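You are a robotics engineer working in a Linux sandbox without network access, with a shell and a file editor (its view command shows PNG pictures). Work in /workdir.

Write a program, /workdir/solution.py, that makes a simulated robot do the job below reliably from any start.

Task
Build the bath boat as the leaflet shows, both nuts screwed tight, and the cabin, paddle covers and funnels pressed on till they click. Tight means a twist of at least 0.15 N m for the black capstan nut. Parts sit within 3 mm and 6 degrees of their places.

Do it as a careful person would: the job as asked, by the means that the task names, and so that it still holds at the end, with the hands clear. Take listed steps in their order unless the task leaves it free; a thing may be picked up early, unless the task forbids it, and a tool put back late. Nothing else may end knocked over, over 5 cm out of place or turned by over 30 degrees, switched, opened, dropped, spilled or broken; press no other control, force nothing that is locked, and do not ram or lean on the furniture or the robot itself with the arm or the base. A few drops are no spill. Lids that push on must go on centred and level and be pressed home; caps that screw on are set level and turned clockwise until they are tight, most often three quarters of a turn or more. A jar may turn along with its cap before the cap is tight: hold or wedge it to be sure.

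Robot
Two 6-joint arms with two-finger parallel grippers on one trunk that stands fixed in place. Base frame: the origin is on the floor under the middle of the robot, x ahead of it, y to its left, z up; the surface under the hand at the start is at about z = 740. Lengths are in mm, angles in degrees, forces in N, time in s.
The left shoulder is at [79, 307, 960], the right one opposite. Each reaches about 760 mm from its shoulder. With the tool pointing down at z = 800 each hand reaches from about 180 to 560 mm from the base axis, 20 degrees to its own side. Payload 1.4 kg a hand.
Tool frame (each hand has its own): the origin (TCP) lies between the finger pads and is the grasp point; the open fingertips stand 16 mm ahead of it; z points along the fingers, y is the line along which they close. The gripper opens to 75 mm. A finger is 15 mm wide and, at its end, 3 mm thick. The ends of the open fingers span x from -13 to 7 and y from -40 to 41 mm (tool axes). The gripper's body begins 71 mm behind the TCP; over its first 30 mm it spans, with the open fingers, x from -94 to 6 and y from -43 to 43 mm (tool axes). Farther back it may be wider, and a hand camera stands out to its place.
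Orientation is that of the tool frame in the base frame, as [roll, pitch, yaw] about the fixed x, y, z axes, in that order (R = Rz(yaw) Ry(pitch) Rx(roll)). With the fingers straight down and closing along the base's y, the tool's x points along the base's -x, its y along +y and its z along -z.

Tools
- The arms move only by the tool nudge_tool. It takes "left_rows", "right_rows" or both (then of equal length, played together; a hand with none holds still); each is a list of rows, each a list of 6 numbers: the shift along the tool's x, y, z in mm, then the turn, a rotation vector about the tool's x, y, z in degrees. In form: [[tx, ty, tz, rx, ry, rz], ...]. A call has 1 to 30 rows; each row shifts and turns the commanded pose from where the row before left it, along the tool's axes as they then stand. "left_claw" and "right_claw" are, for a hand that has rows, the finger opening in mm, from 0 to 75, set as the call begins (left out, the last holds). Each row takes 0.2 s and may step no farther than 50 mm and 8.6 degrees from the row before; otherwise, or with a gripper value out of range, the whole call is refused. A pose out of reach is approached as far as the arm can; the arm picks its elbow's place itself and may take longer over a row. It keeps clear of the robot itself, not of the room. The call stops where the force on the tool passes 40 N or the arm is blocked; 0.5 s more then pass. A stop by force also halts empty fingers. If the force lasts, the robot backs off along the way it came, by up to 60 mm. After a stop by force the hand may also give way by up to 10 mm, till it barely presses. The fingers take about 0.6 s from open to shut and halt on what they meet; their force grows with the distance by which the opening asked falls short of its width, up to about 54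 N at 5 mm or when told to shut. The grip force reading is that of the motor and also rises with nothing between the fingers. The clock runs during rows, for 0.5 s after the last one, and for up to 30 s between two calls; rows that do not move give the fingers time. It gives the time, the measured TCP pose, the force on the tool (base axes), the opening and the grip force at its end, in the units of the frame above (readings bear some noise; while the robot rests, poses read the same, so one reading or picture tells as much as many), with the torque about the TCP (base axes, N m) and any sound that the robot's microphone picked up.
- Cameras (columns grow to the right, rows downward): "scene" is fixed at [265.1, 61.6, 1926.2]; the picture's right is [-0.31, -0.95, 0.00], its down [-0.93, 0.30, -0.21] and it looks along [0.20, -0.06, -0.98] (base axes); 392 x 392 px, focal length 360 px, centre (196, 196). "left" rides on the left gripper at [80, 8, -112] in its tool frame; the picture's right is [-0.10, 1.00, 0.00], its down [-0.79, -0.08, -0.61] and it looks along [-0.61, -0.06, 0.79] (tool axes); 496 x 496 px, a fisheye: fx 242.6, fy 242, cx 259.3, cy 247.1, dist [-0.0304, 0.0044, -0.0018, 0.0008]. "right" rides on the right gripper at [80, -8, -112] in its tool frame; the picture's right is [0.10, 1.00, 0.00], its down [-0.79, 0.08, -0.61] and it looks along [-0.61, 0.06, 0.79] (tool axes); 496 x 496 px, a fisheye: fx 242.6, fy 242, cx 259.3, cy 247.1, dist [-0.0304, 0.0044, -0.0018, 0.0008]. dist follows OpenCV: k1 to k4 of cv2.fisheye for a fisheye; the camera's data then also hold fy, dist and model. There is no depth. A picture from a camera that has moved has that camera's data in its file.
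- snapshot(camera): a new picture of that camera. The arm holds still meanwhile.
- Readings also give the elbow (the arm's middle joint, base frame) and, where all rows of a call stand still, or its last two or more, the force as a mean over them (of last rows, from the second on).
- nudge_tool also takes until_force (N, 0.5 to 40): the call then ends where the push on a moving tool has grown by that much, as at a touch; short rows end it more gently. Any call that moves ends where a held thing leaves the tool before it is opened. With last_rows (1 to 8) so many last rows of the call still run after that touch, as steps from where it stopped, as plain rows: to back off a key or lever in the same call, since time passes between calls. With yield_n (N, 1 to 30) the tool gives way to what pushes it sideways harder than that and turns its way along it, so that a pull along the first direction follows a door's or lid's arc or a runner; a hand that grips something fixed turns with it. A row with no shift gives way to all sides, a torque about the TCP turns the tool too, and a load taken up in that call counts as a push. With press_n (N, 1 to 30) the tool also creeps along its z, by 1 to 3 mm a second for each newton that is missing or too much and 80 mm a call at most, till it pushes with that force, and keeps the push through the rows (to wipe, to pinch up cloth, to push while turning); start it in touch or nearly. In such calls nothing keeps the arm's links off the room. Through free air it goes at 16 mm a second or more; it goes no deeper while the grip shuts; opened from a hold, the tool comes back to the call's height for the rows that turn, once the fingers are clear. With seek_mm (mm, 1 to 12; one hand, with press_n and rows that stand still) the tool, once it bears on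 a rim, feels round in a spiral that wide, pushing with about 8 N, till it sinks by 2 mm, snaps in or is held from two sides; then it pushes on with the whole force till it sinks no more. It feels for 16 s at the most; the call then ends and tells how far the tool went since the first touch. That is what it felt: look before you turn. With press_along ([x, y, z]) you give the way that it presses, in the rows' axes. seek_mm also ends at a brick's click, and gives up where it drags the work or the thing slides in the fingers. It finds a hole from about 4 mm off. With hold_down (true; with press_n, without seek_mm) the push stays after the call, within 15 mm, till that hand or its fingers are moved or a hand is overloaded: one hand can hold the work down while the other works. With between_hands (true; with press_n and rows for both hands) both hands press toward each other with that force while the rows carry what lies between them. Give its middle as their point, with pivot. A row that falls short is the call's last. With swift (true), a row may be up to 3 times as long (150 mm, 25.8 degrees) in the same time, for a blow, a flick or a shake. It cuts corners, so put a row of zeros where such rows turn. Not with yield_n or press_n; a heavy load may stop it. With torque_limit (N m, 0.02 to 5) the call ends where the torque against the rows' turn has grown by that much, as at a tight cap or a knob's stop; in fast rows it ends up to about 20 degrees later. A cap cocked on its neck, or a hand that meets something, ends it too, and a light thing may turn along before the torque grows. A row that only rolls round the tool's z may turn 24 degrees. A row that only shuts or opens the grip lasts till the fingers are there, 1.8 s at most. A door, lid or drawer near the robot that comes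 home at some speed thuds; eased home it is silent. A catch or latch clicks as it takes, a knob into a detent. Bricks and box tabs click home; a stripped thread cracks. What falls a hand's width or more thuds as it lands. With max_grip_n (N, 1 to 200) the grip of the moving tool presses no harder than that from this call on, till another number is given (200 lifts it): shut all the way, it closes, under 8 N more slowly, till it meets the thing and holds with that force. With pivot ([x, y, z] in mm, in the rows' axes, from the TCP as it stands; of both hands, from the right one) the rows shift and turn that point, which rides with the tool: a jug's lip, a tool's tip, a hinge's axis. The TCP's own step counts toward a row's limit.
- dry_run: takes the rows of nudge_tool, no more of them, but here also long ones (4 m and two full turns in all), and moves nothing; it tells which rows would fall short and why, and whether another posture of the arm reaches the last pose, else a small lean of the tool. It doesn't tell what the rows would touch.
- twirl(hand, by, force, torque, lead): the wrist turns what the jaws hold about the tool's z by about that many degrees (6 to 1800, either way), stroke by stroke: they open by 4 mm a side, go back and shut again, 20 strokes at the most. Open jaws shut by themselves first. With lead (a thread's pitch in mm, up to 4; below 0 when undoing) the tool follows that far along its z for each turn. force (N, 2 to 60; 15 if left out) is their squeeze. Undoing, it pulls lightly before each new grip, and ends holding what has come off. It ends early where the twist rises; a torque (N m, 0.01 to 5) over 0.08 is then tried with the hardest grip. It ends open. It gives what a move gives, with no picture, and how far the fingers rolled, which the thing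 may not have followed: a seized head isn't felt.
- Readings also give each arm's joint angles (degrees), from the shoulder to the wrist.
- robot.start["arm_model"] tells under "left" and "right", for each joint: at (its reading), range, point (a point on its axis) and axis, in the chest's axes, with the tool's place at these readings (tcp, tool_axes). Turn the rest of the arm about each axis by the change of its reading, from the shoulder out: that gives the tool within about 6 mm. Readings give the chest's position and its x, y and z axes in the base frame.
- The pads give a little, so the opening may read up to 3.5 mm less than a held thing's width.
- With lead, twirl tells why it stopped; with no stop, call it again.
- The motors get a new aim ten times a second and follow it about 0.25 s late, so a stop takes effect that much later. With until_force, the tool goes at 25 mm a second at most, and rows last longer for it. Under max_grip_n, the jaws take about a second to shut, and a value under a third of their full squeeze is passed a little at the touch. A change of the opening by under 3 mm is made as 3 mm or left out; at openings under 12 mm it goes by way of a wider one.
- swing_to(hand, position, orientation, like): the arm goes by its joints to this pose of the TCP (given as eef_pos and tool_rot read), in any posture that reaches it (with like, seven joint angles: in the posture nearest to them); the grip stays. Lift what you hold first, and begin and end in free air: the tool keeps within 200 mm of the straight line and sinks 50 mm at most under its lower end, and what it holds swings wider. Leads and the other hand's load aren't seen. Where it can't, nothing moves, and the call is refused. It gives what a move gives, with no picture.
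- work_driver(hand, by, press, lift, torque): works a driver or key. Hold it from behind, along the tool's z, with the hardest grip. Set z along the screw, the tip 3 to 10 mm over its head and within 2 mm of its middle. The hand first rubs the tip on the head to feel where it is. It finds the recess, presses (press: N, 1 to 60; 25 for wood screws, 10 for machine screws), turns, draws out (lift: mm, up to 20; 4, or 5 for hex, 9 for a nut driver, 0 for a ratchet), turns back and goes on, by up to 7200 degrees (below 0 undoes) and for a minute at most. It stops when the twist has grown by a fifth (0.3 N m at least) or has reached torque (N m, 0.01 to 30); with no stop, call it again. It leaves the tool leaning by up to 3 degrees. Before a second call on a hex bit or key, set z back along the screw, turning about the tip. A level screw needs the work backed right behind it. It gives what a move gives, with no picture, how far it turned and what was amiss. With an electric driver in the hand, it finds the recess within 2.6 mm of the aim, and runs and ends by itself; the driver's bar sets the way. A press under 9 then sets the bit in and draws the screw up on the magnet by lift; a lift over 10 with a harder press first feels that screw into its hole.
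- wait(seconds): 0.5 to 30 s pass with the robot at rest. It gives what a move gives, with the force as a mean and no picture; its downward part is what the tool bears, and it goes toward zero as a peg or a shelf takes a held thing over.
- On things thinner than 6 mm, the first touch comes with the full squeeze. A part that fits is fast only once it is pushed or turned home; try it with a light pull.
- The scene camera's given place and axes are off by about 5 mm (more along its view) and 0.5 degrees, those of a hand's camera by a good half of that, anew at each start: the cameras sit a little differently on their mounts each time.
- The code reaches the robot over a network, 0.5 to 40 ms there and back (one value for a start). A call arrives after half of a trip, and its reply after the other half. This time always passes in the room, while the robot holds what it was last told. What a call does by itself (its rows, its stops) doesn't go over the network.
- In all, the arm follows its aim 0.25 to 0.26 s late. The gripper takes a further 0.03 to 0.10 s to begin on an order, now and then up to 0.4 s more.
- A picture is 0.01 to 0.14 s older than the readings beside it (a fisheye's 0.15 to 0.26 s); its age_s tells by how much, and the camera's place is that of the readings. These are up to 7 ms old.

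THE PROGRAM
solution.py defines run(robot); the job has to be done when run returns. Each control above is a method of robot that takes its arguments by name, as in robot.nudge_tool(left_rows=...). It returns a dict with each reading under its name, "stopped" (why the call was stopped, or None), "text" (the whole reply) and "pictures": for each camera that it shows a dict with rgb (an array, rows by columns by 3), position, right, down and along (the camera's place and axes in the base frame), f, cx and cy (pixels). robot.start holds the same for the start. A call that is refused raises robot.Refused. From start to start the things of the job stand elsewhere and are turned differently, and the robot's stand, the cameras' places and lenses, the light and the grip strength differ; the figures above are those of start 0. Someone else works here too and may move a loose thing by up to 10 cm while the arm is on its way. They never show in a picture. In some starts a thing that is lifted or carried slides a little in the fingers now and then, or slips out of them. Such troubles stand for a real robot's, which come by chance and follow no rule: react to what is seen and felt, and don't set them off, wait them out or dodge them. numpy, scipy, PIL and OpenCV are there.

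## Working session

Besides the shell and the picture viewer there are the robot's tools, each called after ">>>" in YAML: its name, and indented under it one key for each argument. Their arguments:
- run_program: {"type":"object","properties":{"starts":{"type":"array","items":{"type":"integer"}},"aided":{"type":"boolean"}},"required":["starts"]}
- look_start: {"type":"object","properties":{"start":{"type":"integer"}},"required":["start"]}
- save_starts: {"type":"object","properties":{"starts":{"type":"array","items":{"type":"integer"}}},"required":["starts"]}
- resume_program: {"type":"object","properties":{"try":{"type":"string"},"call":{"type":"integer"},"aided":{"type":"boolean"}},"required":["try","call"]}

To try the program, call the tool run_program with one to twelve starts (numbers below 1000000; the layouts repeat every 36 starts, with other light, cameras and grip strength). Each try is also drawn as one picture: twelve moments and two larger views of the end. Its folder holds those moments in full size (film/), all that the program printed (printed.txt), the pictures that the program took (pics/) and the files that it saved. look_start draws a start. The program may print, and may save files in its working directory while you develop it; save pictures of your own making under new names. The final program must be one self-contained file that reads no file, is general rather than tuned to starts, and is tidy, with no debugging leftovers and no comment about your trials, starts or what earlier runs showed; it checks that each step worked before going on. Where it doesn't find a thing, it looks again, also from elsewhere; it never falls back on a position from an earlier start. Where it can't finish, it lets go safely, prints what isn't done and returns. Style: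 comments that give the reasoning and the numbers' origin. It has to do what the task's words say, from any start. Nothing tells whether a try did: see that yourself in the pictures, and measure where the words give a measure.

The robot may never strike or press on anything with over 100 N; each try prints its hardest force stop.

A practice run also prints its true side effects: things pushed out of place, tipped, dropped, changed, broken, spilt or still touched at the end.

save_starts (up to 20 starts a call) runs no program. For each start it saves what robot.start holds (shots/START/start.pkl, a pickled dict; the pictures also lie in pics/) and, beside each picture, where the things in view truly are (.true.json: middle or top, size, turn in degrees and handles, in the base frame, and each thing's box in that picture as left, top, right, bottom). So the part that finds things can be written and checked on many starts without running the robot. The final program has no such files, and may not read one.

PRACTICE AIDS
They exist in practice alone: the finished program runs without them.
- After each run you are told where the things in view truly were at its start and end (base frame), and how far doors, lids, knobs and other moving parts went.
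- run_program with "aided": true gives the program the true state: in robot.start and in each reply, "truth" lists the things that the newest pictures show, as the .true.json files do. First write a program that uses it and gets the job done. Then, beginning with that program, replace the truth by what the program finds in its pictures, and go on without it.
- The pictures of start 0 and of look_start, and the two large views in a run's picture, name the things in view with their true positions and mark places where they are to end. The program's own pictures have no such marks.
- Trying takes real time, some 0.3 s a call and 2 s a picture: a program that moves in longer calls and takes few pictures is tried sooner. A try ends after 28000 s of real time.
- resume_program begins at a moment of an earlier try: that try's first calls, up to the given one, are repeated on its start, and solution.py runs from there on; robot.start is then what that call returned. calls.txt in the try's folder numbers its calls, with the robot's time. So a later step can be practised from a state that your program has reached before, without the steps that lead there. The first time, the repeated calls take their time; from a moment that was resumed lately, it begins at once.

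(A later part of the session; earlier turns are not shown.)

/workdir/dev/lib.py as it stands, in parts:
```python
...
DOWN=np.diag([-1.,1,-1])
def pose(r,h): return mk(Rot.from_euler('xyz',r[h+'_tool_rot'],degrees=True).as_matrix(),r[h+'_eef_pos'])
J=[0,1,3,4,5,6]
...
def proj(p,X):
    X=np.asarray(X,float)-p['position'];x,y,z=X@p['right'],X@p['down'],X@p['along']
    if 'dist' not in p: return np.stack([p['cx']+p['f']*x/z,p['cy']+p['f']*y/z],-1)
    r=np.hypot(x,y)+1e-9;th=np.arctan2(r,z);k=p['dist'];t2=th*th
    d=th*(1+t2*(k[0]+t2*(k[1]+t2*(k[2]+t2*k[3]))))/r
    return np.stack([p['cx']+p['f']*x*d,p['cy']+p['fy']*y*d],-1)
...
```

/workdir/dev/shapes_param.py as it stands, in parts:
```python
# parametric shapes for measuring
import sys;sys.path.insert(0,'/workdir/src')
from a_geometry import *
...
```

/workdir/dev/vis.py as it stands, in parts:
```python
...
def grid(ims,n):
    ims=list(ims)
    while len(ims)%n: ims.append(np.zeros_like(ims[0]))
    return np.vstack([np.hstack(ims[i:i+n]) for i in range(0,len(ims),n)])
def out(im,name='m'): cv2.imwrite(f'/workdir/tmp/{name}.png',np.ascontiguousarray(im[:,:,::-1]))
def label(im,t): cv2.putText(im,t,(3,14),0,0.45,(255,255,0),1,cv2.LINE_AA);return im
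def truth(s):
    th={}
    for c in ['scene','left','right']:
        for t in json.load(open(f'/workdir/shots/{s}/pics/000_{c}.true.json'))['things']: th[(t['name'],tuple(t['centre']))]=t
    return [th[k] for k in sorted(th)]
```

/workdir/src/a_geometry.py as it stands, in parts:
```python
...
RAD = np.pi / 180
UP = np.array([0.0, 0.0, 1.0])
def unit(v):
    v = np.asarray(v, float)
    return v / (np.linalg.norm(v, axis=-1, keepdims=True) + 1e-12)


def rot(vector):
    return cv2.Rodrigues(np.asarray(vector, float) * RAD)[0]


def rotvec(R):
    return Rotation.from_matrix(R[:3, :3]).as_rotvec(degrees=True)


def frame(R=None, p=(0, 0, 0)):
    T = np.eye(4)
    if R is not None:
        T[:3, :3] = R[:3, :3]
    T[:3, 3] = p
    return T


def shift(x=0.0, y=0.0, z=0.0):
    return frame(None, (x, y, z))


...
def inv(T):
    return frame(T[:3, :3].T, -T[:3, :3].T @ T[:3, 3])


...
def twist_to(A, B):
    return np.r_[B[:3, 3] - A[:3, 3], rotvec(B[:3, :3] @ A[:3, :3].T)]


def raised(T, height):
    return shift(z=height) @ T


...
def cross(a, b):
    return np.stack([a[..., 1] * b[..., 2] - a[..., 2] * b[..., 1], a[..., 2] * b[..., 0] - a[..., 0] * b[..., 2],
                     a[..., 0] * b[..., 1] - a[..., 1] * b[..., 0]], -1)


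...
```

```bash
cd /workdir/dev; export OMP_NUM_THREADS=1 OPENBLAS_NUM_THREADS=1; cat > lay.py <<'E'
from vis import *
import lib
ims=[]
for s in range(20):
    st=pickle.load(open(f'/workdir/shots/{s}/start.pkl','rb'));p=st['pictures']['scene']
    N=380;g=(np.arange(N)-N/2)*4.2
    X=np.stack(np.broadcast_arrays(430-g[:,None],-g[None,:],740+0*g[None,:]),-1);m=lib.proj(p,X).astype(np.float32)
    im=cv2.remap(p['rgb'],m[...,0],m[...,1],cv2.INTER_LINEAR)[40:330]
    im=np.ascontiguousarray(im)
    for y in(300,-300): cv2.circle(im,(int(N/2-y/4.2),int(N/2+370/4.2-40)),int(490/4.2),(0,255,0),1)
    ims.append(label(im,str(s)))
    T=truth(s);d={}
    for t in T:
        c=t['centre'];r=min(np.hypot(c[0]-60,abs(c[1])-300),9999)
        if r>560: d[t['name'].split()[-1]]=round(r)
    print(s,st['chest position'],{t['foot_top_z'][0] for t in T},len(T),d)
out(grid(ims,5))
E
python lay.py
```

```text
0 [-0.2, 0.0, 960.0] {745.0, 740.0, 748.0, 735.0} 16 {'deck': 601, 'cover': 578, 'roof': 634, 'funnel': 656, 'rudder': 582}
1 [0.1, -0.2, 960.0] {745.0, 740.0, 748.0, 735.0} 16 {'wheelhouse': 661}
2 [-0.0, -0.1, 960.0] {745.0, 740.0, 748.0, 735.0} 16 {'wheelhouse': 588}
3 [-0.1, -0.1, 960.0] {745.0, 740.0, 748.0, 735.0} 16 {'wheelhouse': 579}
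4 [0.2, -0.2, 960.1] {745.0, 740.0, 748.0, 735.0} 16 {'deck': 588, 'funnel': 592}
5 [0.1, 0.0, 960.0] {745.0, 740.0, 748.0, 735.0} 16 {}
6 [-0.0, -0.1, 960.0] {745.0, 740.0, 748.0, 735.0} 16 {'deck': 584, 'bar': 619, 'rudder': 634}
7 [0.1, 0.1, 959.9] {745.0, 740.0, 748.0, 735.0} 16 {'deck': 616, 'wheelhouse': 661}
8 [0.0, 0.2, 959.9] {745.0, 740.0, 748.0, 735.0} 16 {'hull': 581, 'deck': 670, 'wheels': 661, 'mast': 673, 'funnel': 567}
9 [0.1, 0.1, 959.9] {745.0, 740.0, 748.0, 735.0} 16 {}
10 [-0.1, -0.1, 959.7] {745.0, 740.0, 748.0, 735.0} 16 {}
11 [0.1, -0.1, 960.0] {745.0, 740.0, 748.0, 735.0} 16 {'deck': 609, 'wheelhouse': 589, 'cover': 710, 'roof': 567}
12 [0.1, -0.0, 959.9] {745.0, 740.0, 748.0, 735.0} 16 {}
13 [0.0, -0.1, 959.8] {745.0, 740.0, 748.0, 735.0} 16 {'funnel': 654}
14 [-0.0, -0.2, 960.0] {745.0, 740.0, 748.0, 735.0} 16 {'nut': 660}
15 [0.0, 0.0, 960.0] {745.0, 740.0, 748.0, 735.0} 16 {'nut': 624, 'deck': 588, 'rudder': 579}
16 [0.1, -0.1, 960.0] {745.0, 740.0, 748.0} 16 {'deck': 587, 'wheels': 636, 'roof': 572, 'mast': 659, 'funnel': 697, 'rudder': 576}
17 [-0.0, -0.0, 959.9] {745.0, 740.0, 748.0, 735.0} 16 {'deck': 633}
18 [-0.0, 0.1, 960.0] {745.0, 740.0, 748.0, 735.0} 16 {'roof': 587}
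19 [-0.0, -0.1, 959.9] {745.0, 740.0, 748.0, 735.0} 16 {'deck': 656, 'funnel': 607, 'rudder': 707}
```

View /workdir/tmp/m.png

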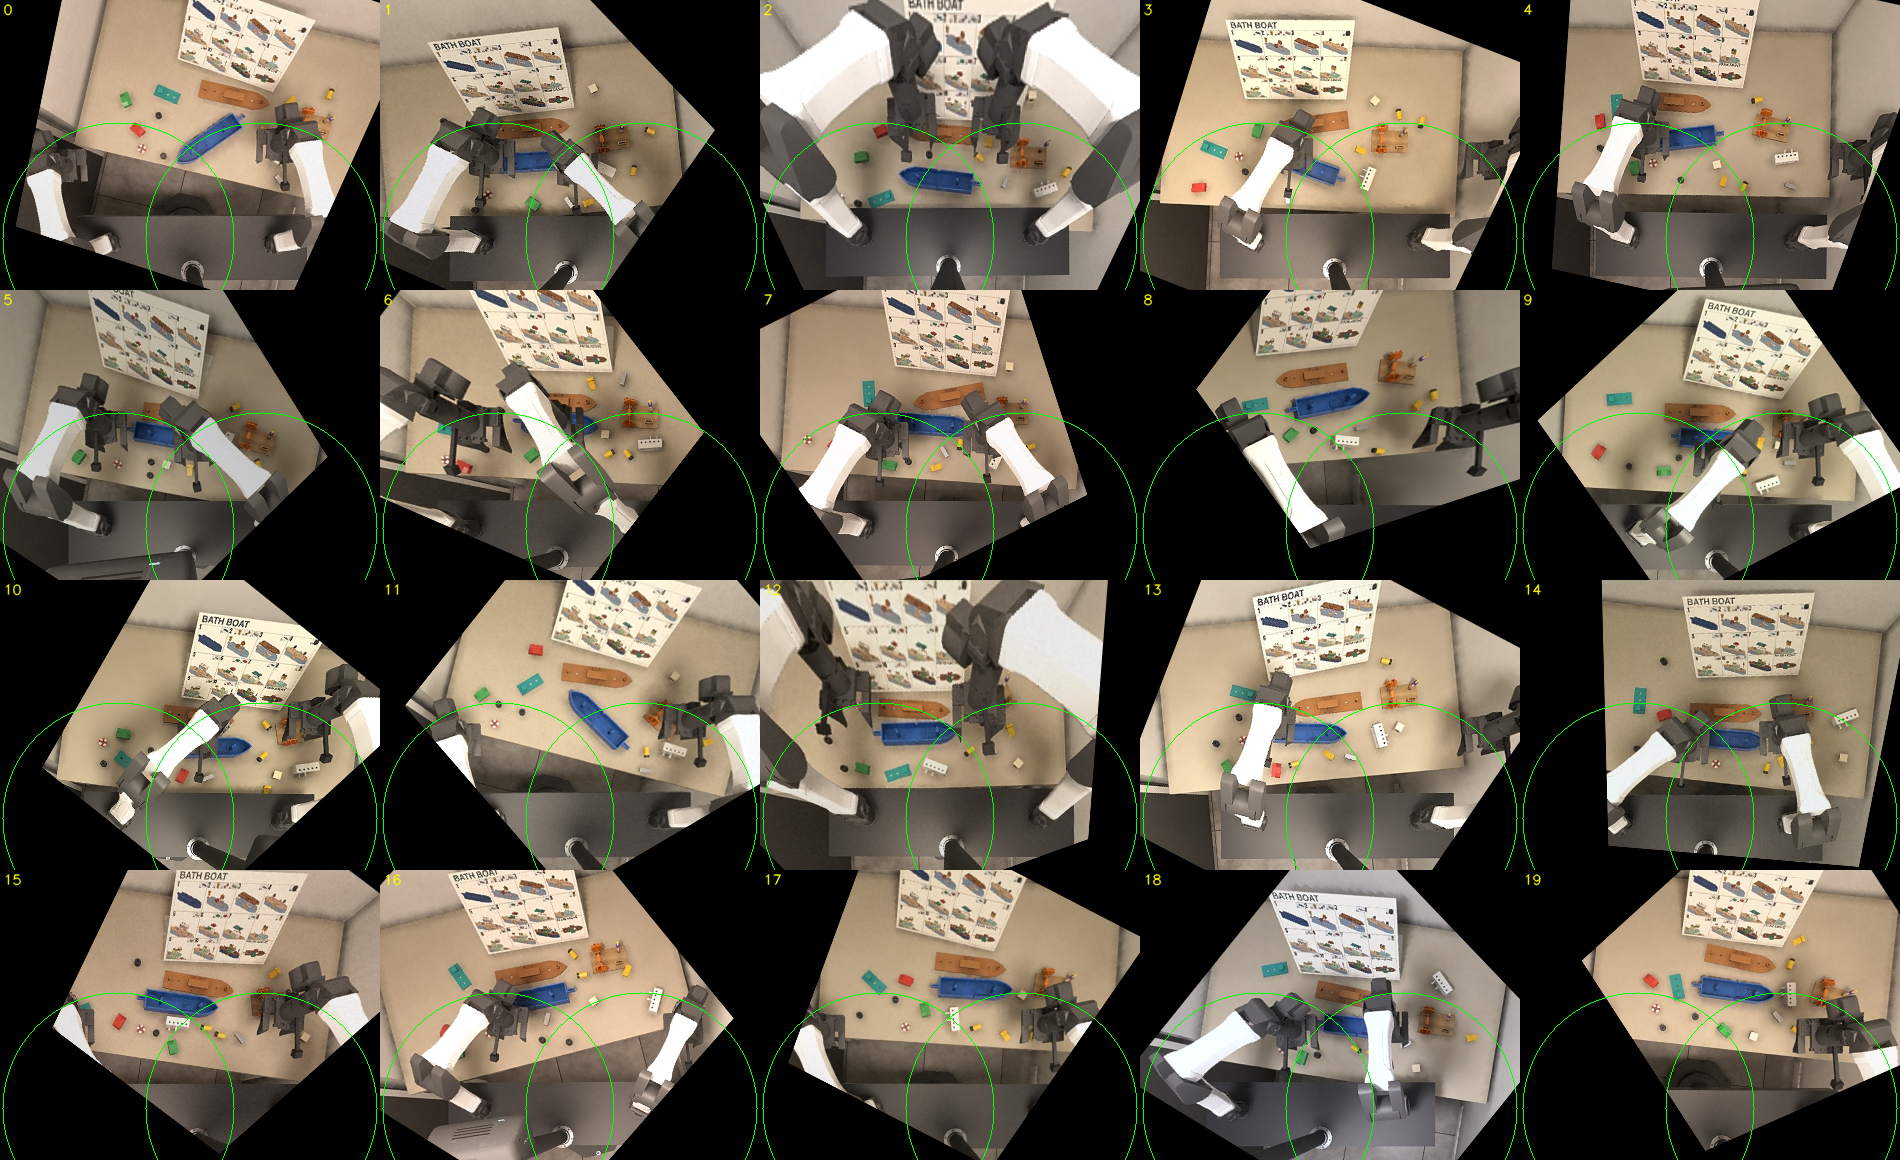

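```bash
cd /workdir
cat > dev/kin.py <<'E'
import sys;sys.path[:0]=['/workdir/src','/workdir/dev']
from a_geometry import *
import pickle
np.set_printoptions(precision=2, suppress=True, linewidth=170)
UPPER,FORE,CRANK,WRIST=264.0,252.2,13.76,74.0
HAND_OFFSET=np.array([44.,0,166.])
DOWN=np.diag([-1.,1,-1])
def rz(a,axis=2):
    c,s=np.cos(a*RAD),np.sin(a*RAD);R=np.zeros(np.shape(a)+(3,3));i,j=(axis+1)%3,(axis+2)%3
    R[...,axis,axis]=1;R[...,i,i]=R[...,j,j]=c;R[...,j,i]=s;R[...,i,j]=-s;return R
class K:
    def __init__(s,side): s.S=np.array([60,300. if side=='left' else -300.,960])
    def fk(s,q,jac=False):
        Z=rz(q[0]);th=q[1]+q[2]+q[3];u=lambda a:Z@[np.sin(a*RAD),0,np.cos(a*RAD)]
        p1=s.S+20*Z[:,0];p2=p1+UPPER*u(q[1]);p3=p2+FORE*u(q[1]+q[2]-CRANK);W=p3+WRIST*u(th)
        B=Z@rz(th,1);R=B@rz(q[4]-90,0)@rz(q[5]);T=frame(R,W+R@HAND_OFFSET)
        if not jac: return T
        A=np.array([UP,Z[:,1],Z[:,1],Z[:,1],B[:,0],R[:,2]]);P=np.array([s.S,p1,p2,p3,W,W])
        return T,np.vstack([cross(A,T[:3,3]-P).T*RAD,A.T])
    def ik(s,T):
        R=T[...,:3,:3];W=T[...,:3,3]-R@HAND_OFFSET-s.S;yaw=np.arctan2(W[...,1],W[...,0])/RAD;L=rz(-yaw)@R
        th=np.arctan2(L[...,0,2],L[...,2,2])%(2*np.pi);q4=90-np.arcsin(L[...,1,2])/RAD;q5=np.arctan2(L[...,1,0],L[...,1,1])/RAD
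        r=np.hypot(W[...,0],W[...,1])-20-WRIST*np.sin(th);z=W[...,2]-WRIST*np.cos(th);d=np.hypot(r,z)
        bend=np.arccos(np.clip((d*d-UPPER**2-FORE**2)/(2*UPPER*FORE),-1,1))
        q1=(np.arctan2(r,z)-np.arctan2(FORE*np.sin(bend),UPPER+FORE*np.cos(bend)))/RAD;q2=bend/RAD+CRANK
        return np.stack([yaw,q1,q2,th/RAD-q1-q2,q4,q5],-1)
class A(K):
    def __init__(s,robot,side):
        K.__init__(s,side);s.rb=robot;s.h=side;s.r=robot.start;s.cmd=s.T;s.log=[]
    @property
    def T(s): return frame(Rotation.from_euler('xyz',s.r[s.h+'_tool_rot'],degrees=True).as_matrix(),s.r[s.h+'_eef_pos'])
    @property
    def q(s): return s.ik(s.T)
    def note(s,tag): s.log.append(dict({k.replace(s.h+'_',''):v for k,v in s.r.items() if k not in('pictures','truth')},q=s.q,qc=s.ik(s.cmd),tag=tag,T=s.T))
    def swing(s,T):
        s.r=s.rb.swing_to(hand=s.h,position=T[:3,3].tolist(),orientation=Rotation.from_matrix(T[:3,:3]).as_euler('xyz',degrees=True).tolist());s.cmd=T;s.note('swing')
    def go(s,qs,tag='',**kw):
        rows=[]
        for q in qs:
            T=s.fk(q);D=inv(s.cmd)@T;rows.append(np.r_[D[:3,3],rotvec(D)].tolist());s.cmd=T
        s.r=s.rb.nudge_tool(**{s.h+'_rows':rows},**{(s.h+'_claw' if a=='claw' else a):b for a,b in kw.items()})
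        if s.r['stopped']: s.cmd=s.T
        s.note(tag)
E
cat > solution.py <<'E'
import sys;sys.path.insert(0,'/workdir/dev')
from kin import *
def run(robot):
    L=A(robot,'left');R=A(robot,'right')
    try: go(robot,L,R)
    except Exception as e: print(repr(e))
    pickle.dump((L.log,R.log),open('log.pkl','wb'))
def go(robot,L,R):
    rng=np.random.default_rng(1);D=np.array([.3,.6,.45,.4,.45,.3])
    L.swing(frame(DOWN,[300,330,980]));R.swing(frame(DOWN,[300,-330,980]))
    for mode in ('plain','lead','dither','dither2'):
        T=frame(rot([0,0,20])@DOWN,[380,-130,900]);R.swing(T);T=R.T
        for i in range(24):
            G=shift(*(unit(rng.normal(size=3))*(1,2,4,10)[i%4]))@R.T;g=R.ik(G);e=g-R.q
            if mode=='plain': R.go([g],mode)
            if mode=='lead': R.go([g+D*np.clip(e/.05,-1,1)]*2,mode)
            if mode=='dither': R.go([g+D*a for a in(2,2,-1.7,-1.7,1.4,1.4,-1.2,-1.2,1,1,-1,-1,0)],mode)
            if mode=='dither2': R.go([g+D*a for a in(3,-3,2.5,-2.5,2,-2,1.5,-1.5,1,-1,0)],mode)
            R.log[-1].update(goal=g,e0=e)
            if mode=='lead': R.go([R.q],'centre');R.log[-1].update(goal=g,e0=e)
    # free spot in start 9
    T=frame(DOWN,[420,470,790]);L.swing(raised(T,80));L.go([L.ik(raised(T,h)) for h in(60,40,20,0,0,0)],claw=0)
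    for h in np.arange(-4,-70,-4): 
        L.go([L.ik(raised(T,h))]*3,'down')
        if L.r['left_force'][2]>25 or L.r['stopped']: break
    q=L.ik(L.cmd)
    for j in range(6):
        for a in(1,-1): L.go([q+np.eye(6)[j]*a]*3,f'j{j}')
    L.go([L.ik(raised(T,h)) for h in(-30,0,30,60)])
    for tilt in (45,56):
        T=frame(rot([0,-tilt,0])@DOWN,[600,400,800]);L.swing(raised(T,40))
        L.go([L.ik(raised(T,h)) for h in(20,0)])
        for h in np.arange(-4,-75,-4):
            L.go([L.ik(raised(T,h))]*3,f'tilt{tilt}')
            if L.r['left_force'][2]>10 or L.r['stopped']: break
        robot.snapshot(camera='scene');robot.snapshot(camera='left')
        L.go([L.ik(raised(T,h)) for h in(-30,0,30,60)])
E
cd dev; python - <<'E'
from kin import *
import lib
st=pickle.load(open('/workdir/shots/9/start.pkl','rb'));k=K('left');q=np.array(st['left_joint angles'])[[0,1,3,4,5,6]];print(q,k.ik(lib.pose(st,'left')),twist_to(k.fk(q),lib.pose(st,'left')))
for t in lib.truth(9): 
    if t['centre'][1]>100: print(t['name'],t['centre'])
E
```

```text
[43.  15.1 79.9 84.2 89.4 42.7] [-43.06  15.13  79.97  84.14  90.52 -42.77] [  -0.09 -467.86   -0.49   -1.88   -0.02   -0.61]
black capstan nut [316.0, 332.0, 749.0]
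black capstan nut [351.0, 125.0, 749.0]
green paddle cover [296.0, 187.0, 749.0]
red paddle cover [376.0, 458.0, 749.0]
teal cabin roof [598.0, 373.0, 748.0]
```

```bash
cd /workdir; sed -i 's/\[420,470,790\]/[440,300,790]/; s/\[600,400,800\]/[640,260,800]/' solution.py
```

```text
(no output)
```

>>> run_program:
  starts: [9]

```text
start 9: the program ran to its end; ended at 138 s after 103 calls; force stops 0; side effects: none; picture: runs/010_start9/film.png
truly, at the start (base frame, mm): blue boat hull middle [424.0, -6.0, 770.0], turned -95.0 degrees; steel ballast bar middle [331.0, -336.0, 750.0], turned -90.0 degrees; orange paddle wheels middle [487.0, -306.0, 774.0], turned -93.0 degrees; yellow rudder middle [414.0, -216.0, 745.0], turned 83.0 degrees; brown boat deck middle [540.0, 34.0, 751.0], turned -92.0 degrees; teal cabin roof middle [598.0, 373.0, 748.0], turned 95.0 degrees; cream wheelhouse middle [401.0, -283.0, 754.0], turned -102.0 degrees; white mast middle [508.0, -391.0, 787.0], turned -93.0 degrees; life ring middle [292.0, -42.0, 745.0], turned 168.0 degrees; black capstan nut middle [351.0, 125.0, 749.0], turned -66.0 degrees; black capstan nut middle [316.0, 332.0, 749.0], turned 11.0 degrees; red paddle cover middle [376.0, 458.0, 749.0], turned 145.0 degrees; green paddle cover middle [296.0, 187.0, 749.0], turned -87.0 degrees; white boat cabin middle [236.0, -236.0, 760.0], turned -71.0 degrees; yellow boat funnel middle [296.0, -148.0, 751.0], turned -62.0 degrees; yellow boat funnel middle [393.0, -432.0, 751.0], turned 2.0 degrees
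truly, at the end (base frame, mm): blue boat hull middle [424.0, -6.0, 770.0], turned -95.0 degrees; steel ballast bar middle [331.0, -336.0, 750.0], turned -90.0 degrees; orange paddle wheels middle [487.0, -306.0, 774.0], turned -93.0 degrees; yellow rudder middle [414.0, -216.0, 745.0], turned 83.0 degrees; brown boat deck middle [540.0, 34.0, 751.0], turned -92.0 degrees; teal cabin roof middle [598.0, 373.0, 748.0], turned 95.0 degrees; cream wheelhouse middle [401.0, -283.0, 754.0], turned -102.0 degrees; white mast middle [508.0, -391.0, 787.0], turned -93.0 degrees; life ring middle [292.0, -42.0, 745.0], turned 168.0 degrees; black capstan nut middle [351.0, 125.0, 749.0], turned -66.0 degrees; black capstan nut middle [316.0, 332.0, 749.0], turned 11.0 degrees; red paddle cover middle [376.0, 458.0, 749.0], turned 145.0 degrees; green paddle cover middle [296.0, 187.0, 749.0], turned -87.0 degrees; white boat cabin middle [236.0, -236.0, 760.0], turned -71.0 degrees; yellow boat funnel middle [296.0, -148.0, 751.0], turned -62.0 degrees; yellow boat funnel middle [393.0, -432.0, 751.0], turned 2.0 degrees
Refused('row 2 steps farther than a row can; nothing moved')
```

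```bash
cd /workdir; python - <<'E'
s=open('dev/kin.py').read()
s=s.replace("""            T=s.fk(q);D=inv(s.cmd)@T;rows.append(np.r_[D[:3,3],rotvec(D)].tolist());s.cmd=T
""","""            q0=s.ik(s.cmd);d=twist_to(s.cmd,s.fk(q));n=int(max(np.linalg.norm(d[:3])/48,np.linalg.norm(d[3:])/8))+1
            for i in range(1,n+1):
                T=s.fk(q0+(q-q0)*i/n);D=inv(s.cmd)@T;rows.append(np.r_[D[:3,3],rotvec(D)].tolist());s.cmd=T
""")
open('dev/kin.py','w').write(s)
E
```

```text
(no output)
```

>>> run_program:
  starts: [9]

```text
start 9: the program ran to its end; ended at 295 s after 203 calls; force stops 0; side effects: none; picture: runs/011_start9/film.png
truly, at the start (base frame, mm): blue boat hull middle [424.0, -6.0, 770.0], turned -95.0 degrees; steel ballast bar middle [331.0, -336.0, 750.0], turned -90.0 degrees; orange paddle wheels middle [487.0, -306.0, 774.0], turned -93.0 degrees; yellow rudder middle [414.0, -216.0, 745.0], turned 83.0 degrees; brown boat deck middle [540.0, 34.0, 751.0], turned -92.0 degrees; teal cabin roof middle [598.0, 373.0, 748.0], turned 95.0 degrees; cream wheelhouse middle [401.0, -283.0, 754.0], turned -102.0 degrees; white mast middle [508.0, -391.0, 787.0], turned -93.0 degrees; life ring middle [292.0, -42.0, 745.0], turned 168.0 degrees; black capstan nut middle [351.0, 125.0, 749.0], turned -66.0 degrees; black capstan nut middle [316.0, 332.0, 749.0], turned 11.0 degrees; red paddle cover middle [376.0, 458.0, 749.0], turned 145.0 degrees; green paddle cover middle [296.0, 187.0, 749.0], turned -87.0 degrees; white boat cabin middle [236.0, -236.0, 760.0], turned -71.0 degrees; yellow boat funnel middle [296.0, -148.0, 751.0], turned -62.0 degrees; yellow boat funnel middle [393.0, -432.0, 751.0],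 turned 2.0 degrees
truly, at the end (base frame, mm): blue boat hull middle [424.0, -6.0, 770.0], turned -95.0 degrees; steel ballast bar middle [331.0, -336.0, 750.0], turned -90.0 degrees; orange paddle wheels middle [487.0, -306.0, 774.0], turned -93.0 degrees; yellow rudder middle [414.0, -216.0, 745.0], turned 83.0 degrees; brown boat deck middle [540.0, 34.0, 751.0], turned -92.0 degrees; teal cabin roof middle [598.0, 373.0, 748.0], turned 95.0 degrees; cream wheelhouse middle [401.0, -283.0, 754.0], turned -102.0 degrees; white mast middle [508.0, -391.0, 787.0], turned -93.0 degrees; life ring middle [292.0, -42.0, 745.0], turned 168.0 degrees; black capstan nut middle [351.0, 125.0, 749.0], turned -66.0 degrees; black capstan nut middle [316.0, 332.0, 749.0], turned 11.0 degrees; red paddle cover middle [376.0, 458.0, 749.0], turned 145.0 degrees; green paddle cover middle [296.0, 187.0, 749.0], turned -87.0 degrees; white boat cabin middle [236.0, -236.0, 760.0], turned -71.0 degrees; yellow boat funnel middle [296.0, -148.0, 751.0], turned -62.0 degrees; yellow boat funnel middle [393.0, -432.0, 751.0], turned 2.0 degrees
```

```bash
cd /workdir/dev; cat > an1.py <<'E'
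from kin import *
import glob
L,R=pickle.load(open(sorted(glob.glob('/workdir/runs/*_start9'))[-1]+'/log.pkl','rb'));k=K('right')
for m in('plain','lead','centre','dither','dither2'):
    X=[x for x in R if x['tag']==m];E=np.array([x['q']-x['goal'] for x in X]);P=np.array([x['T'][:3,3]-k.fk(x['goal'])[:3,3] for x in X])
    print(m,'joint mean',E.mean(0),'sd',E.std(0),'xyz rms',np.sqrt((P**2).mean(0)),'by size',np.linalg.norm(P,axis=1).reshape(-1,4).mean(0))
for x in [x for x in R if x['tag']=='lead'][:10]: print(x['e0'],x['q']-x['goal'])
k=K('left')
for x in L[2:]:
    T,J=k.fk(x['q'],True);F=np.array(x.get('mean force',x['force']));tau=J[:3].T@F/RAD/1000+J[3:].T@np.array(x['torque'])
    print(x['tag'],round(k.fk(x['qc'])[2,3]),x['T'][:3,3],F.round(0),'dq',x['q']-x['qc'],'tau',tau,x['stopped'] or '')
E
python an1.py
```

```text
plain joint mean [ 0.01 -0.03  0.04 -0.02  0.    0.01] sd [0.12 0.45 0.39 0.34 0.04 0.24] xyz rms [1.12 1.02 2.02] by size [1.33 1.45 2.68 3.28]
lead joint mean [ 0.03 -0.01  0.13 -0.01  0.02  0.03] sd [0.12 0.24 0.26 0.24 0.06 0.11] xyz rms [1.04 0.79 1.44] by size [1.03 1.24 1.87 2.57]
centre joint mean [ 0.04 -0.01  0.13 -0.01  0.    0.04] sd [0.11 0.25 0.23 0.32 0.05 0.14] xyz rms [1.29 0.73 1.6 ] by size [1.34 1.1  2.34 3.01]
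dither joint mean [ 0.01  0.26 -0.06 -0.07 -0.06  0.01] sd [0.07 0.16 0.19 0.15 0.07 0.12] xyz rms [0.69 0.73 1.76] by size [1.72 2.   1.65 2.23]
dither2 joint mean [-0.02  0.02  0.01 -0.12 -0.   -0.09] sd [0.1  0.12 0.24 0.18 0.09 0.11] xyz rms [1.15 0.83 0.86] by size [1.42 1.59 1.37 1.64]
[ 0.13 -0.08  0.08  0.   -0.    0.13] [ 0.18  0.12  0.1   0.06 -0.13 -0.12]
[-0.11  0.24  0.01 -0.25  0.   -0.11] [-0.14 -0.21  0.46 -0.24 -0.    0.06]
[-0.22 -0.46 -0.07  0.53  0.   -0.22] [-0.05  0.4  -0.05 -0.15 -0.03  0.14]
[-1.07 -0.34  1.9  -1.56  0.02 -1.07] [ 0.02  0.48 -0.55  0.69  0.13  0.32]
[ 0.02  0.22 -0.23  0.01 -0.    0.02] [ 0.14 -0.17  0.15 -0.08  0.01  0.04]
[ 0.17  0.06 -0.44  0.37 -0.01  0.17] [ 0.14  0.03  0.14 -0.08 -0.01 -0.06]
[-0.1   0.9  -1.34  0.43  0.   -0.1 ] [-0.16 -0.41  0.44 -0.33  0.03  0.04]
[ 0.59  0.69  1.   -1.69 -0.01  0.59] [ 0.21 -0.13  0.47 -0.14  0.08  0.01]
[ 0.01  0.04  0.17 -0.21 -0.    0.01] [-0.03 -0.11  0.15 -0.04  0.   -0.03]
[-0.18 -0.09 -0.22  0.31  0.01 -0.18] [-0.14  0.04  0.12 -0.07 -0.01 -0.04]
 790 [441.6 302.2 797.6] [-0.  0.  0.] dq [ 0.22 -0.94 -0.35  0.79 -0.2   0.22] tau [ 0.1  -0.08  0.06  0.11 -0.03  0.01] 
down 786 [441.7 301.7 793.4] [ 0. -0.  1.] dq [ 0.14 -0.92 -0.34  0.76 -0.2   0.24] tau [-0.14 -0.26 -0.17  0.01  0.05 -0.01] 
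down 782 [442.6 302.  789.6] [-0.  0.  1.] dq [ 0.18 -0.87 -0.5   0.77 -0.2   0.28] tau [ 0.14 -0.3  -0.1   0.1  -0.04  0.  ] 
down 778 [442.4 301.9 785.4] [0. 0. 1.] dq [ 0.18 -0.81 -0.54  0.85 -0.2   0.18] tau [ 0.01 -0.22 -0.16 -0.01 -0.03 -0.01] 
down 774 [442.3 301.9 781.4] [0. 0. 1.] dq [ 0.17 -0.76 -0.62  0.98 -0.2   0.27] tau [ 0.05 -0.26 -0.18 -0.01 -0.01  0.01] 
down 770 [442.6 302.3 776.5] [ 0. -0.  0.] dq [ 0.23 -0.7  -0.51  0.71 -0.2   0.23] tau [-0.05 -0.13 -0.15 -0.06 -0.05  0.02] 
down 766 [443.  301.8 772.9] [ 0. -0.  1.] dq [ 0.15 -0.6  -0.79  0.99 -0.2   0.25] tau [-0.   -0.33 -0.27 -0.03 -0.   -0.04] 
down 762 [442.6 301.5 768.5] [-0. -0.  1.] dq [ 0.11 -0.65 -0.6   0.85 -0.2   0.21] tau [-0.08 -0.2   0.02  0.15  0.03  0.01] 
down 758 [442.7 301.8 764.8] [ 1. -0.  1.] dq [ 0.15 -0.77 -0.48  0.75 -0.2   0.25] tau [-0.09 -0.42 -0.35 -0.09  0.02 -0.04] 
down 754 [442.5 301.6 760.5] [-0.  0.  1.] dq [ 0.13 -0.69 -0.52  0.81 -0.2   0.23] tau [ 0.05 -0.12  0.    0.11 -0.04  0.01] 
down 750 [442.8 301.5 756. ] [-0.  0.  1.] dq [ 0.11 -0.59 -0.59  0.78 -0.2   0.21] tau [ 0.07 -0.2  -0.01  0.12 -0.03  0.02] 
down 746 [443.3 301.1 754.8] [0. 1. 4.] dq [ 0.06 -0.95 -0.68  1.13 -0.2   0.16] tau [ 0.32 -1.69 -0.88  0.09 -0.09  0.02] 
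down 742 [443.3 301.4 754.5] [-1. -0.  4.] dq [ 0.1  -1.44 -0.75  1.69 -0.2   0.2 ] tau [-0.02 -1.19 -0.28  0.38 -0.03  0.01] 
down 738 [443.3 301.3 754.3] [-1.  1.  6.] dq [ 0.09 -1.95 -0.82  2.26 -0.2   0.19] tau [ 0.21 -1.91 -0.66  0.38 -0.09  0.04] 
down 734 [443.4 301.7 754.1] [-1.  0.  7.] dq [ 0.14 -2.44 -0.91  2.85 -0.2   0.24] tau [ 0.15 -2.38 -0.74  0.58 -0.07  0.03] 
down 730 [443.4 301.6 753.9] [-2.  0.  9.] dq [ 0.13 -2.96 -0.94  3.4  -0.2   0.23] tau [ 0.2  -3.02 -0.9   0.73 -0.09  0.01] 
down 726 [443.4 301.6 753.6] [-2.  0. 12.] dq [ 0.13 -3.48 -0.96  3.94 -0.2   0.23] tau [ 0.16 -3.95 -1.35  0.84 -0.12  0.04] 
down 722 [443.4 301.7 753.1] [-3.  0. 13.] dq [ 0.14 -3.98 -0.96  4.43 -0.2   0.24] tau [ 0.07 -4.33 -1.24  1.16 -0.08  0.02] 
j0 722 [443.3 303.9 752.9] [-1. -1. 15.] dq [-0.44 -3.96 -0.93  4.39  0.    0.16] tau [-0.35 -5.42 -2.19  0.84  0.14 -0.04] 
j0 722 [443.3 300.5 753.4] [-3.  2. 13.] dq [ 0.84 -4.03 -0.93  4.46 -0.5   0.14] tau [ 0.68 -4.21 -1.16  1.14 -0.3   0.05] 
j1 716 [443.1 302.  752.6] [-2. -0. 16.] dq [ 0.02 -4.71 -1.28  4.79 -0.6   0.12] tau [-0.03 -5.5  -1.9   1.16 -0.01  0.  ] 
j1 728 [443.6 302.  753.6] [-0.  1. 13.] dq [ 0.06 -2.83 -1.34  4.87 -0.5   0.16] tau [ 0.33 -4.81 -2.18  0.57 -0.15  0.01] 
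j2 719 [443.3 301.9 753.1] [ 1.  0. 15.] dq [ 0.05 -3.73 -2.37  4.9  -0.5   0.15] tau [ 0.17 -5.82 -2.92  0.42 -0.11  0.02] 
j2 725 [443.6 302.  753.4] [-3.  0. 13.] dq [ 0.06 -3.63 -0.64  5.16 -0.5   0.16] tau [ 0.21 -4.25 -1.17  1.16 -0.13  0.01] 
j3 723 [443.4 301.7 753.2] [ 1.  1. 15.] dq [ 0.02 -3.64 -1.56  4.1  -0.5   0.12] tau [ 0.29 -5.54 -2.82  0.36 -0.15  0.04] 
j3 721 [443.7 301.8 753.1] [-2.  1. 15.] dq [ 0.04 -3.66 -1.51  5.97 -0.5   0.14] tau [ 0.25 -5.3  -1.93  1.02 -0.1   0.01] 
j4 722 [443.4 301.5 753.1] [-2.  1. 16.] dq [ 0.04 -3.63 -1.56  5.08 -1.4   0.14] tau [ 0.44 -5.43 -2.07  0.97 -0.22  0.03] 
j4 722 [443.4 302.4 753.2] [-1. -1. 14.] dq [ 0.08 -3.64 -1.56  5.1   0.4   0.18] tau [-0.27 -4.94 -1.85  0.94  0.08 -0.01] 
j5 722 [443.5 302.2 753.2] [-1. -0. 14.] dq [ 0.09 -3.62 -1.59  5.11 -0.4  -0.41] tau [-0.03 -5.12 -2.13  0.74 -0.03 -0.03] 
j5 722 [443.5 302.1 753.3] [-1.  0. 14.] dq [ 0.11 -3.63 -1.6   5.13 -0.5   0.91] tau [ 0.19 -4.75 -1.79  0.87 -0.08  0.03] 
 850 [437.  302.  840.9] [-1.  0. -2.] dq [ 0.09  0.99  0.7  -0.69 -0.5  -0.01] tau [ 0.02  0.56  0.5   0.06 -0.07  0.02] 
swing 840 [637.1 261.  843.2] [-4.  0.  1.] dq [ 0.2  -0.8   0.49  0.58  0.54  0.41] tau [ 0.11 -0.04  0.96  0.75 -0.04  0.03] 
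 800 [642.3 260.8 810.8] [0. 0. 0.] dq [ 0.21 -1.18  0.03  0.22  0.52  0.41] tau [-0.01 -0.24 -0.17 -0.04  0.    0.03] 
tilt45 796 [641.7 260.5 804.9] [-1.  0.  1.] dq [ 0.18 -0.93 -0.21  0.61  0.51  0.37] tau [ 0.01 -0.4  -0.09  0.03 -0.03  0.02] 
tilt45 792 [642.1 260.8 802.1] [-1.  0.  1.] dq [ 0.22 -1.01 -0.38  0.85  0.54  0.39] tau [-0.01 -0.35 -0.1  -0.01  0.04  0.06] 
tilt45 788 [642.5 260.4 798.5] [0. 1. 1.] dq [ 0.17 -1.07 -0.24  0.57  0.5   0.37] tau [ 0.25 -0.57 -0.43 -0.17 -0.04  0.07] 
tilt45 784 [642.3 260.4 794.1] [-0.  0.  1.] dq [ 0.17 -1.04 -0.26  0.66  0.5   0.37] tau [ 0.19 -0.29 -0.11 -0.02 -0.06  0.01] 
tilt45 780 [642.7 260.3 790.3] [0. 0. 1.] dq [ 0.16 -1.   -0.39  0.76  0.5   0.36] tau [ 0.05 -0.54 -0.37 -0.16 -0.    0.03] 
tilt45 776 [642.6 260.4 785.4] [0. 0. 1.] dq [ 0.18 -0.89 -0.43  0.79  0.51  0.36] tau [ 0.06 -0.57 -0.37 -0.14  0.    0.01] 
tilt45 772 [642.9 260.5 782.8] [0. 0. 1.] dq [ 0.19 -1.1  -0.27  0.63  0.51  0.38] tau [ 0.13 -0.49 -0.38 -0.16 -0.05 -0.01] 
tilt45 768 [642.1 260.5 777.2] [0. 0. 1.] dq [ 0.18 -1.03 -0.04  0.43  0.51  0.37] tau [ 0.3  -0.63 -0.48 -0.22 -0.07  0.  ] 
tilt45 764 [642.  260.4 773.2] [0. 0. 1.] dq [ 0.17 -1.06  0.03  0.4   0.5   0.36] tau [ 0.04 -0.49 -0.4  -0.19  0.02  0.  ] 
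tilt45 760 [641.2 260.4 768.6] [-1.  0.  1.] dq [ 0.17 -1.08  0.1   0.55  0.51  0.35] tau [ 0.08 -0.24  0.14  0.17 -0.02  0.05] 
tilt45 756 [640.9 260.3 764.2] [-1.  0.  1.] dq [ 0.16 -1.06  0.1   0.63  0.51  0.34] tau [ 0.18 -0.35  0.02  0.07 -0.05  0.03] 
tilt45 752 [640.1 260.7 759.6] [-1. -0.  1.] dq [ 0.2  -1.08  0.18  0.77  0.55  0.36] tau [-0.1  -0.19  0.18  0.16  0.04  0.02] 
tilt45 748 [641.1 260.1 758.9] [-2.  0.  2.] dq [ 0.13 -1.41  0.08  1.01  0.49  0.32] tau [-0.04 -0.8  -0.1   0.09  0.04  0.01] 
tilt45 744 [642.3 259.9 759. ] [-1.  0.  2.] dq [ 0.11 -1.89  0.2   0.97  0.46  0.33] tau [ 0.11 -0.64 -0.1   0.03 -0.02  0.05] 
tilt45 740 [642.7 259.9 758.6] [-4.  1.  5.] dq [ 0.11 -2.39  0.37  1.1   0.44  0.34] tau [ 0.21 -2.02 -0.21  0.2  -0.09  0.05] 
tilt45 736 [643.1 260.  758.2] [-7.  1.  7.] dq [ 0.13 -2.87  0.43  1.42  0.45  0.35] tau [ 0.06 -2.53 -0.01  0.39 -0.04  0.04] 
tilt45 732 [644.2 259.8 757.7] [-8.  0.  8.] dq [ 0.09 -3.24  0.35  1.67  0.34  0.27] tau [-0.14 -3.03  0.    0.5  -0.01  0.04] 
tilt45 728 [645.7 259.7 757.6] [-9.  1.  9.] dq [ 0.09 -3.63  0.27  1.84  0.32  0.28] tau [-0.01 -3.38 -0.08  0.49 -0.05  0.04] 
 860 [636.8 260.9 846.4] [-1. -1. -2.] dq [ 0.17  1.06  0.77 -0.75  0.46  0.35] tau [-0.43  1.07  0.84  0.33  0.11 -0.03] 
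swing 840 [638.  260.9 828.1] [ 3.  0. -1.] dq [ 0.29  1.39 -0.71  0.99  0.76 -0.06] tau [ 0.11  0.14 -0.54 -0.3   0.   -0.02] 
 800 [645.2 260.6 810.7] [0. 0. 2.] dq [ 0.28 -0.72 -0.99  0.88  0.59 -0.12] tau [ 0.13 -1.06 -0.8  -0.37 -0.03  0.01] 
tilt56 796 [643.9 260.8 805.2] [ 0. -0.  1.] dq [ 0.32 -0.72 -0.91  1.19  0.73 -0.07] tau [-0.14 -0.5  -0.38 -0.17  0.06  0.01] 
tilt56 792 [643.9 260.6 800.4] [-1.  0.  1.] dq [ 0.3  -0.62 -0.98  1.26  0.72 -0.09] tau [ 0.04 -0.36 -0.09 -0.02 -0.    0.02] 
tilt56 788 [643.7 260.6 796.2] [0. 0. 1.] dq [ 0.3  -0.64 -0.89  1.19  0.72 -0.09] tau [ 0.09 -0.54 -0.45 -0.21  0.01  0.01] 
tilt56 784 [643.6 260.7 793.5] [0. 0. 1.] dq [ 0.31 -0.86 -0.73  1.16  0.72 -0.08] tau [ 0.18 -0.61 -0.43 -0.17 -0.07 -0.01] 
tilt56 780 [642.7 260.3 787.7] [0. 0. 1.] dq [ 0.22 -0.74 -0.72  1.33  0.56 -0.15] tau [ 0.13 -0.54 -0.42 -0.2  -0.02  0.01] 
tilt56 776 [643.  261.  785.7] [-0.  0.  1.] dq [ 0.34 -1.03 -0.56  1.25  0.75 -0.06] tau [-0.01 -0.74 -0.41 -0.16 -0.   -0.  ] 
tilt56 772 [642.6 260.5 781.1] [0. 0. 1.] dq [ 0.24 -1.01 -0.42  1.1   0.57 -0.12] tau [ 0.07 -0.5  -0.38 -0.17 -0.   -0.02] 
tilt56 768 [641.7 260.5 776.1] [0. 0. 0.] dq [ 0.27 -1.01 -0.48  1.56  0.69 -0.08] tau [ 0.15 -0.09 -0.06  0.   -0.05  0.02] 
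tilt56 764 [640.6 260.3 769.2] [-1.  0.  1.] dq [ 0.24 -0.75 -0.33  1.34  0.68 -0.11] tau [ 0.02 -0.38 -0.01  0.01 -0.01  0.01] 
tilt56 760 [641.6 260.5 767.6] [-0.  0.  1.] dq [ 0.26 -0.98 -0.21  1.05  0.68 -0.07] tau [ 0.11 -0.34 -0.16 -0.06 -0.03 -0.  ] 
tilt56 756 [640.4 260.8 761.9] [-1. -0.  1.] dq [ 0.29 -0.91 -0.09  1.17  0.72 -0.07] tau [-0.13 -0.41 -0.06 -0.02  0.04 -0.03] 
tilt56 752 [640.9 260.5 759.2] [-1.  0.  1.] dq [ 0.26 -1.05 -0.12  1.24  0.69 -0.08] tau [ 0.09 -0.37 -0.01 -0.01 -0.03  0.02] 
tilt56 748 [641.3 260.6 758.1] [-3.  0.  3.] dq [ 0.24 -1.45  0.13  1.1   0.58 -0.13] tau [ 0.06 -1.08 -0.07 -0.04 -0.02 -0.02] 
tilt56 744 [642.6 260.4 758. ] [-3.  0.  3.] dq [ 0.25 -1.87  0.29  0.84  0.66 -0.08] tau [-0.11 -1.24 -0.16 -0.09  0.    0.02] 
tilt56 740 [642.8 260.5 757.5] [-5.  0.  8.] dq [ 0.27 -2.43  0.38  1.31  0.67 -0.07] tau [-0.   -2.19  0.26  0.66  0.03  0.04] 
tilt56 736 [642.7 260.3 757.2] [-5.  1.  9.] dq [ 0.24 -3.06  0.57  1.75  0.65 -0.09] tau [ 0.23 -3.03 -0.2   0.47 -0.05  0.07] 
tilt56 732 [642.7 260.3 756.8] [-8.  1. 13.] dq [ 0.24 -3.66  0.76  2.17  0.65 -0.09] tau [ 0.34 -3.82  0.07  0.82 -0.08  0.1 ] 
 860 [636.  260.2 845.7] [-0.  1. -1.] dq [ 0.17  1.21  0.43 -0.17  0.63 -0.06] tau [ 0.32  0.73  0.59  0.26 -0.07  0.02] 
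```

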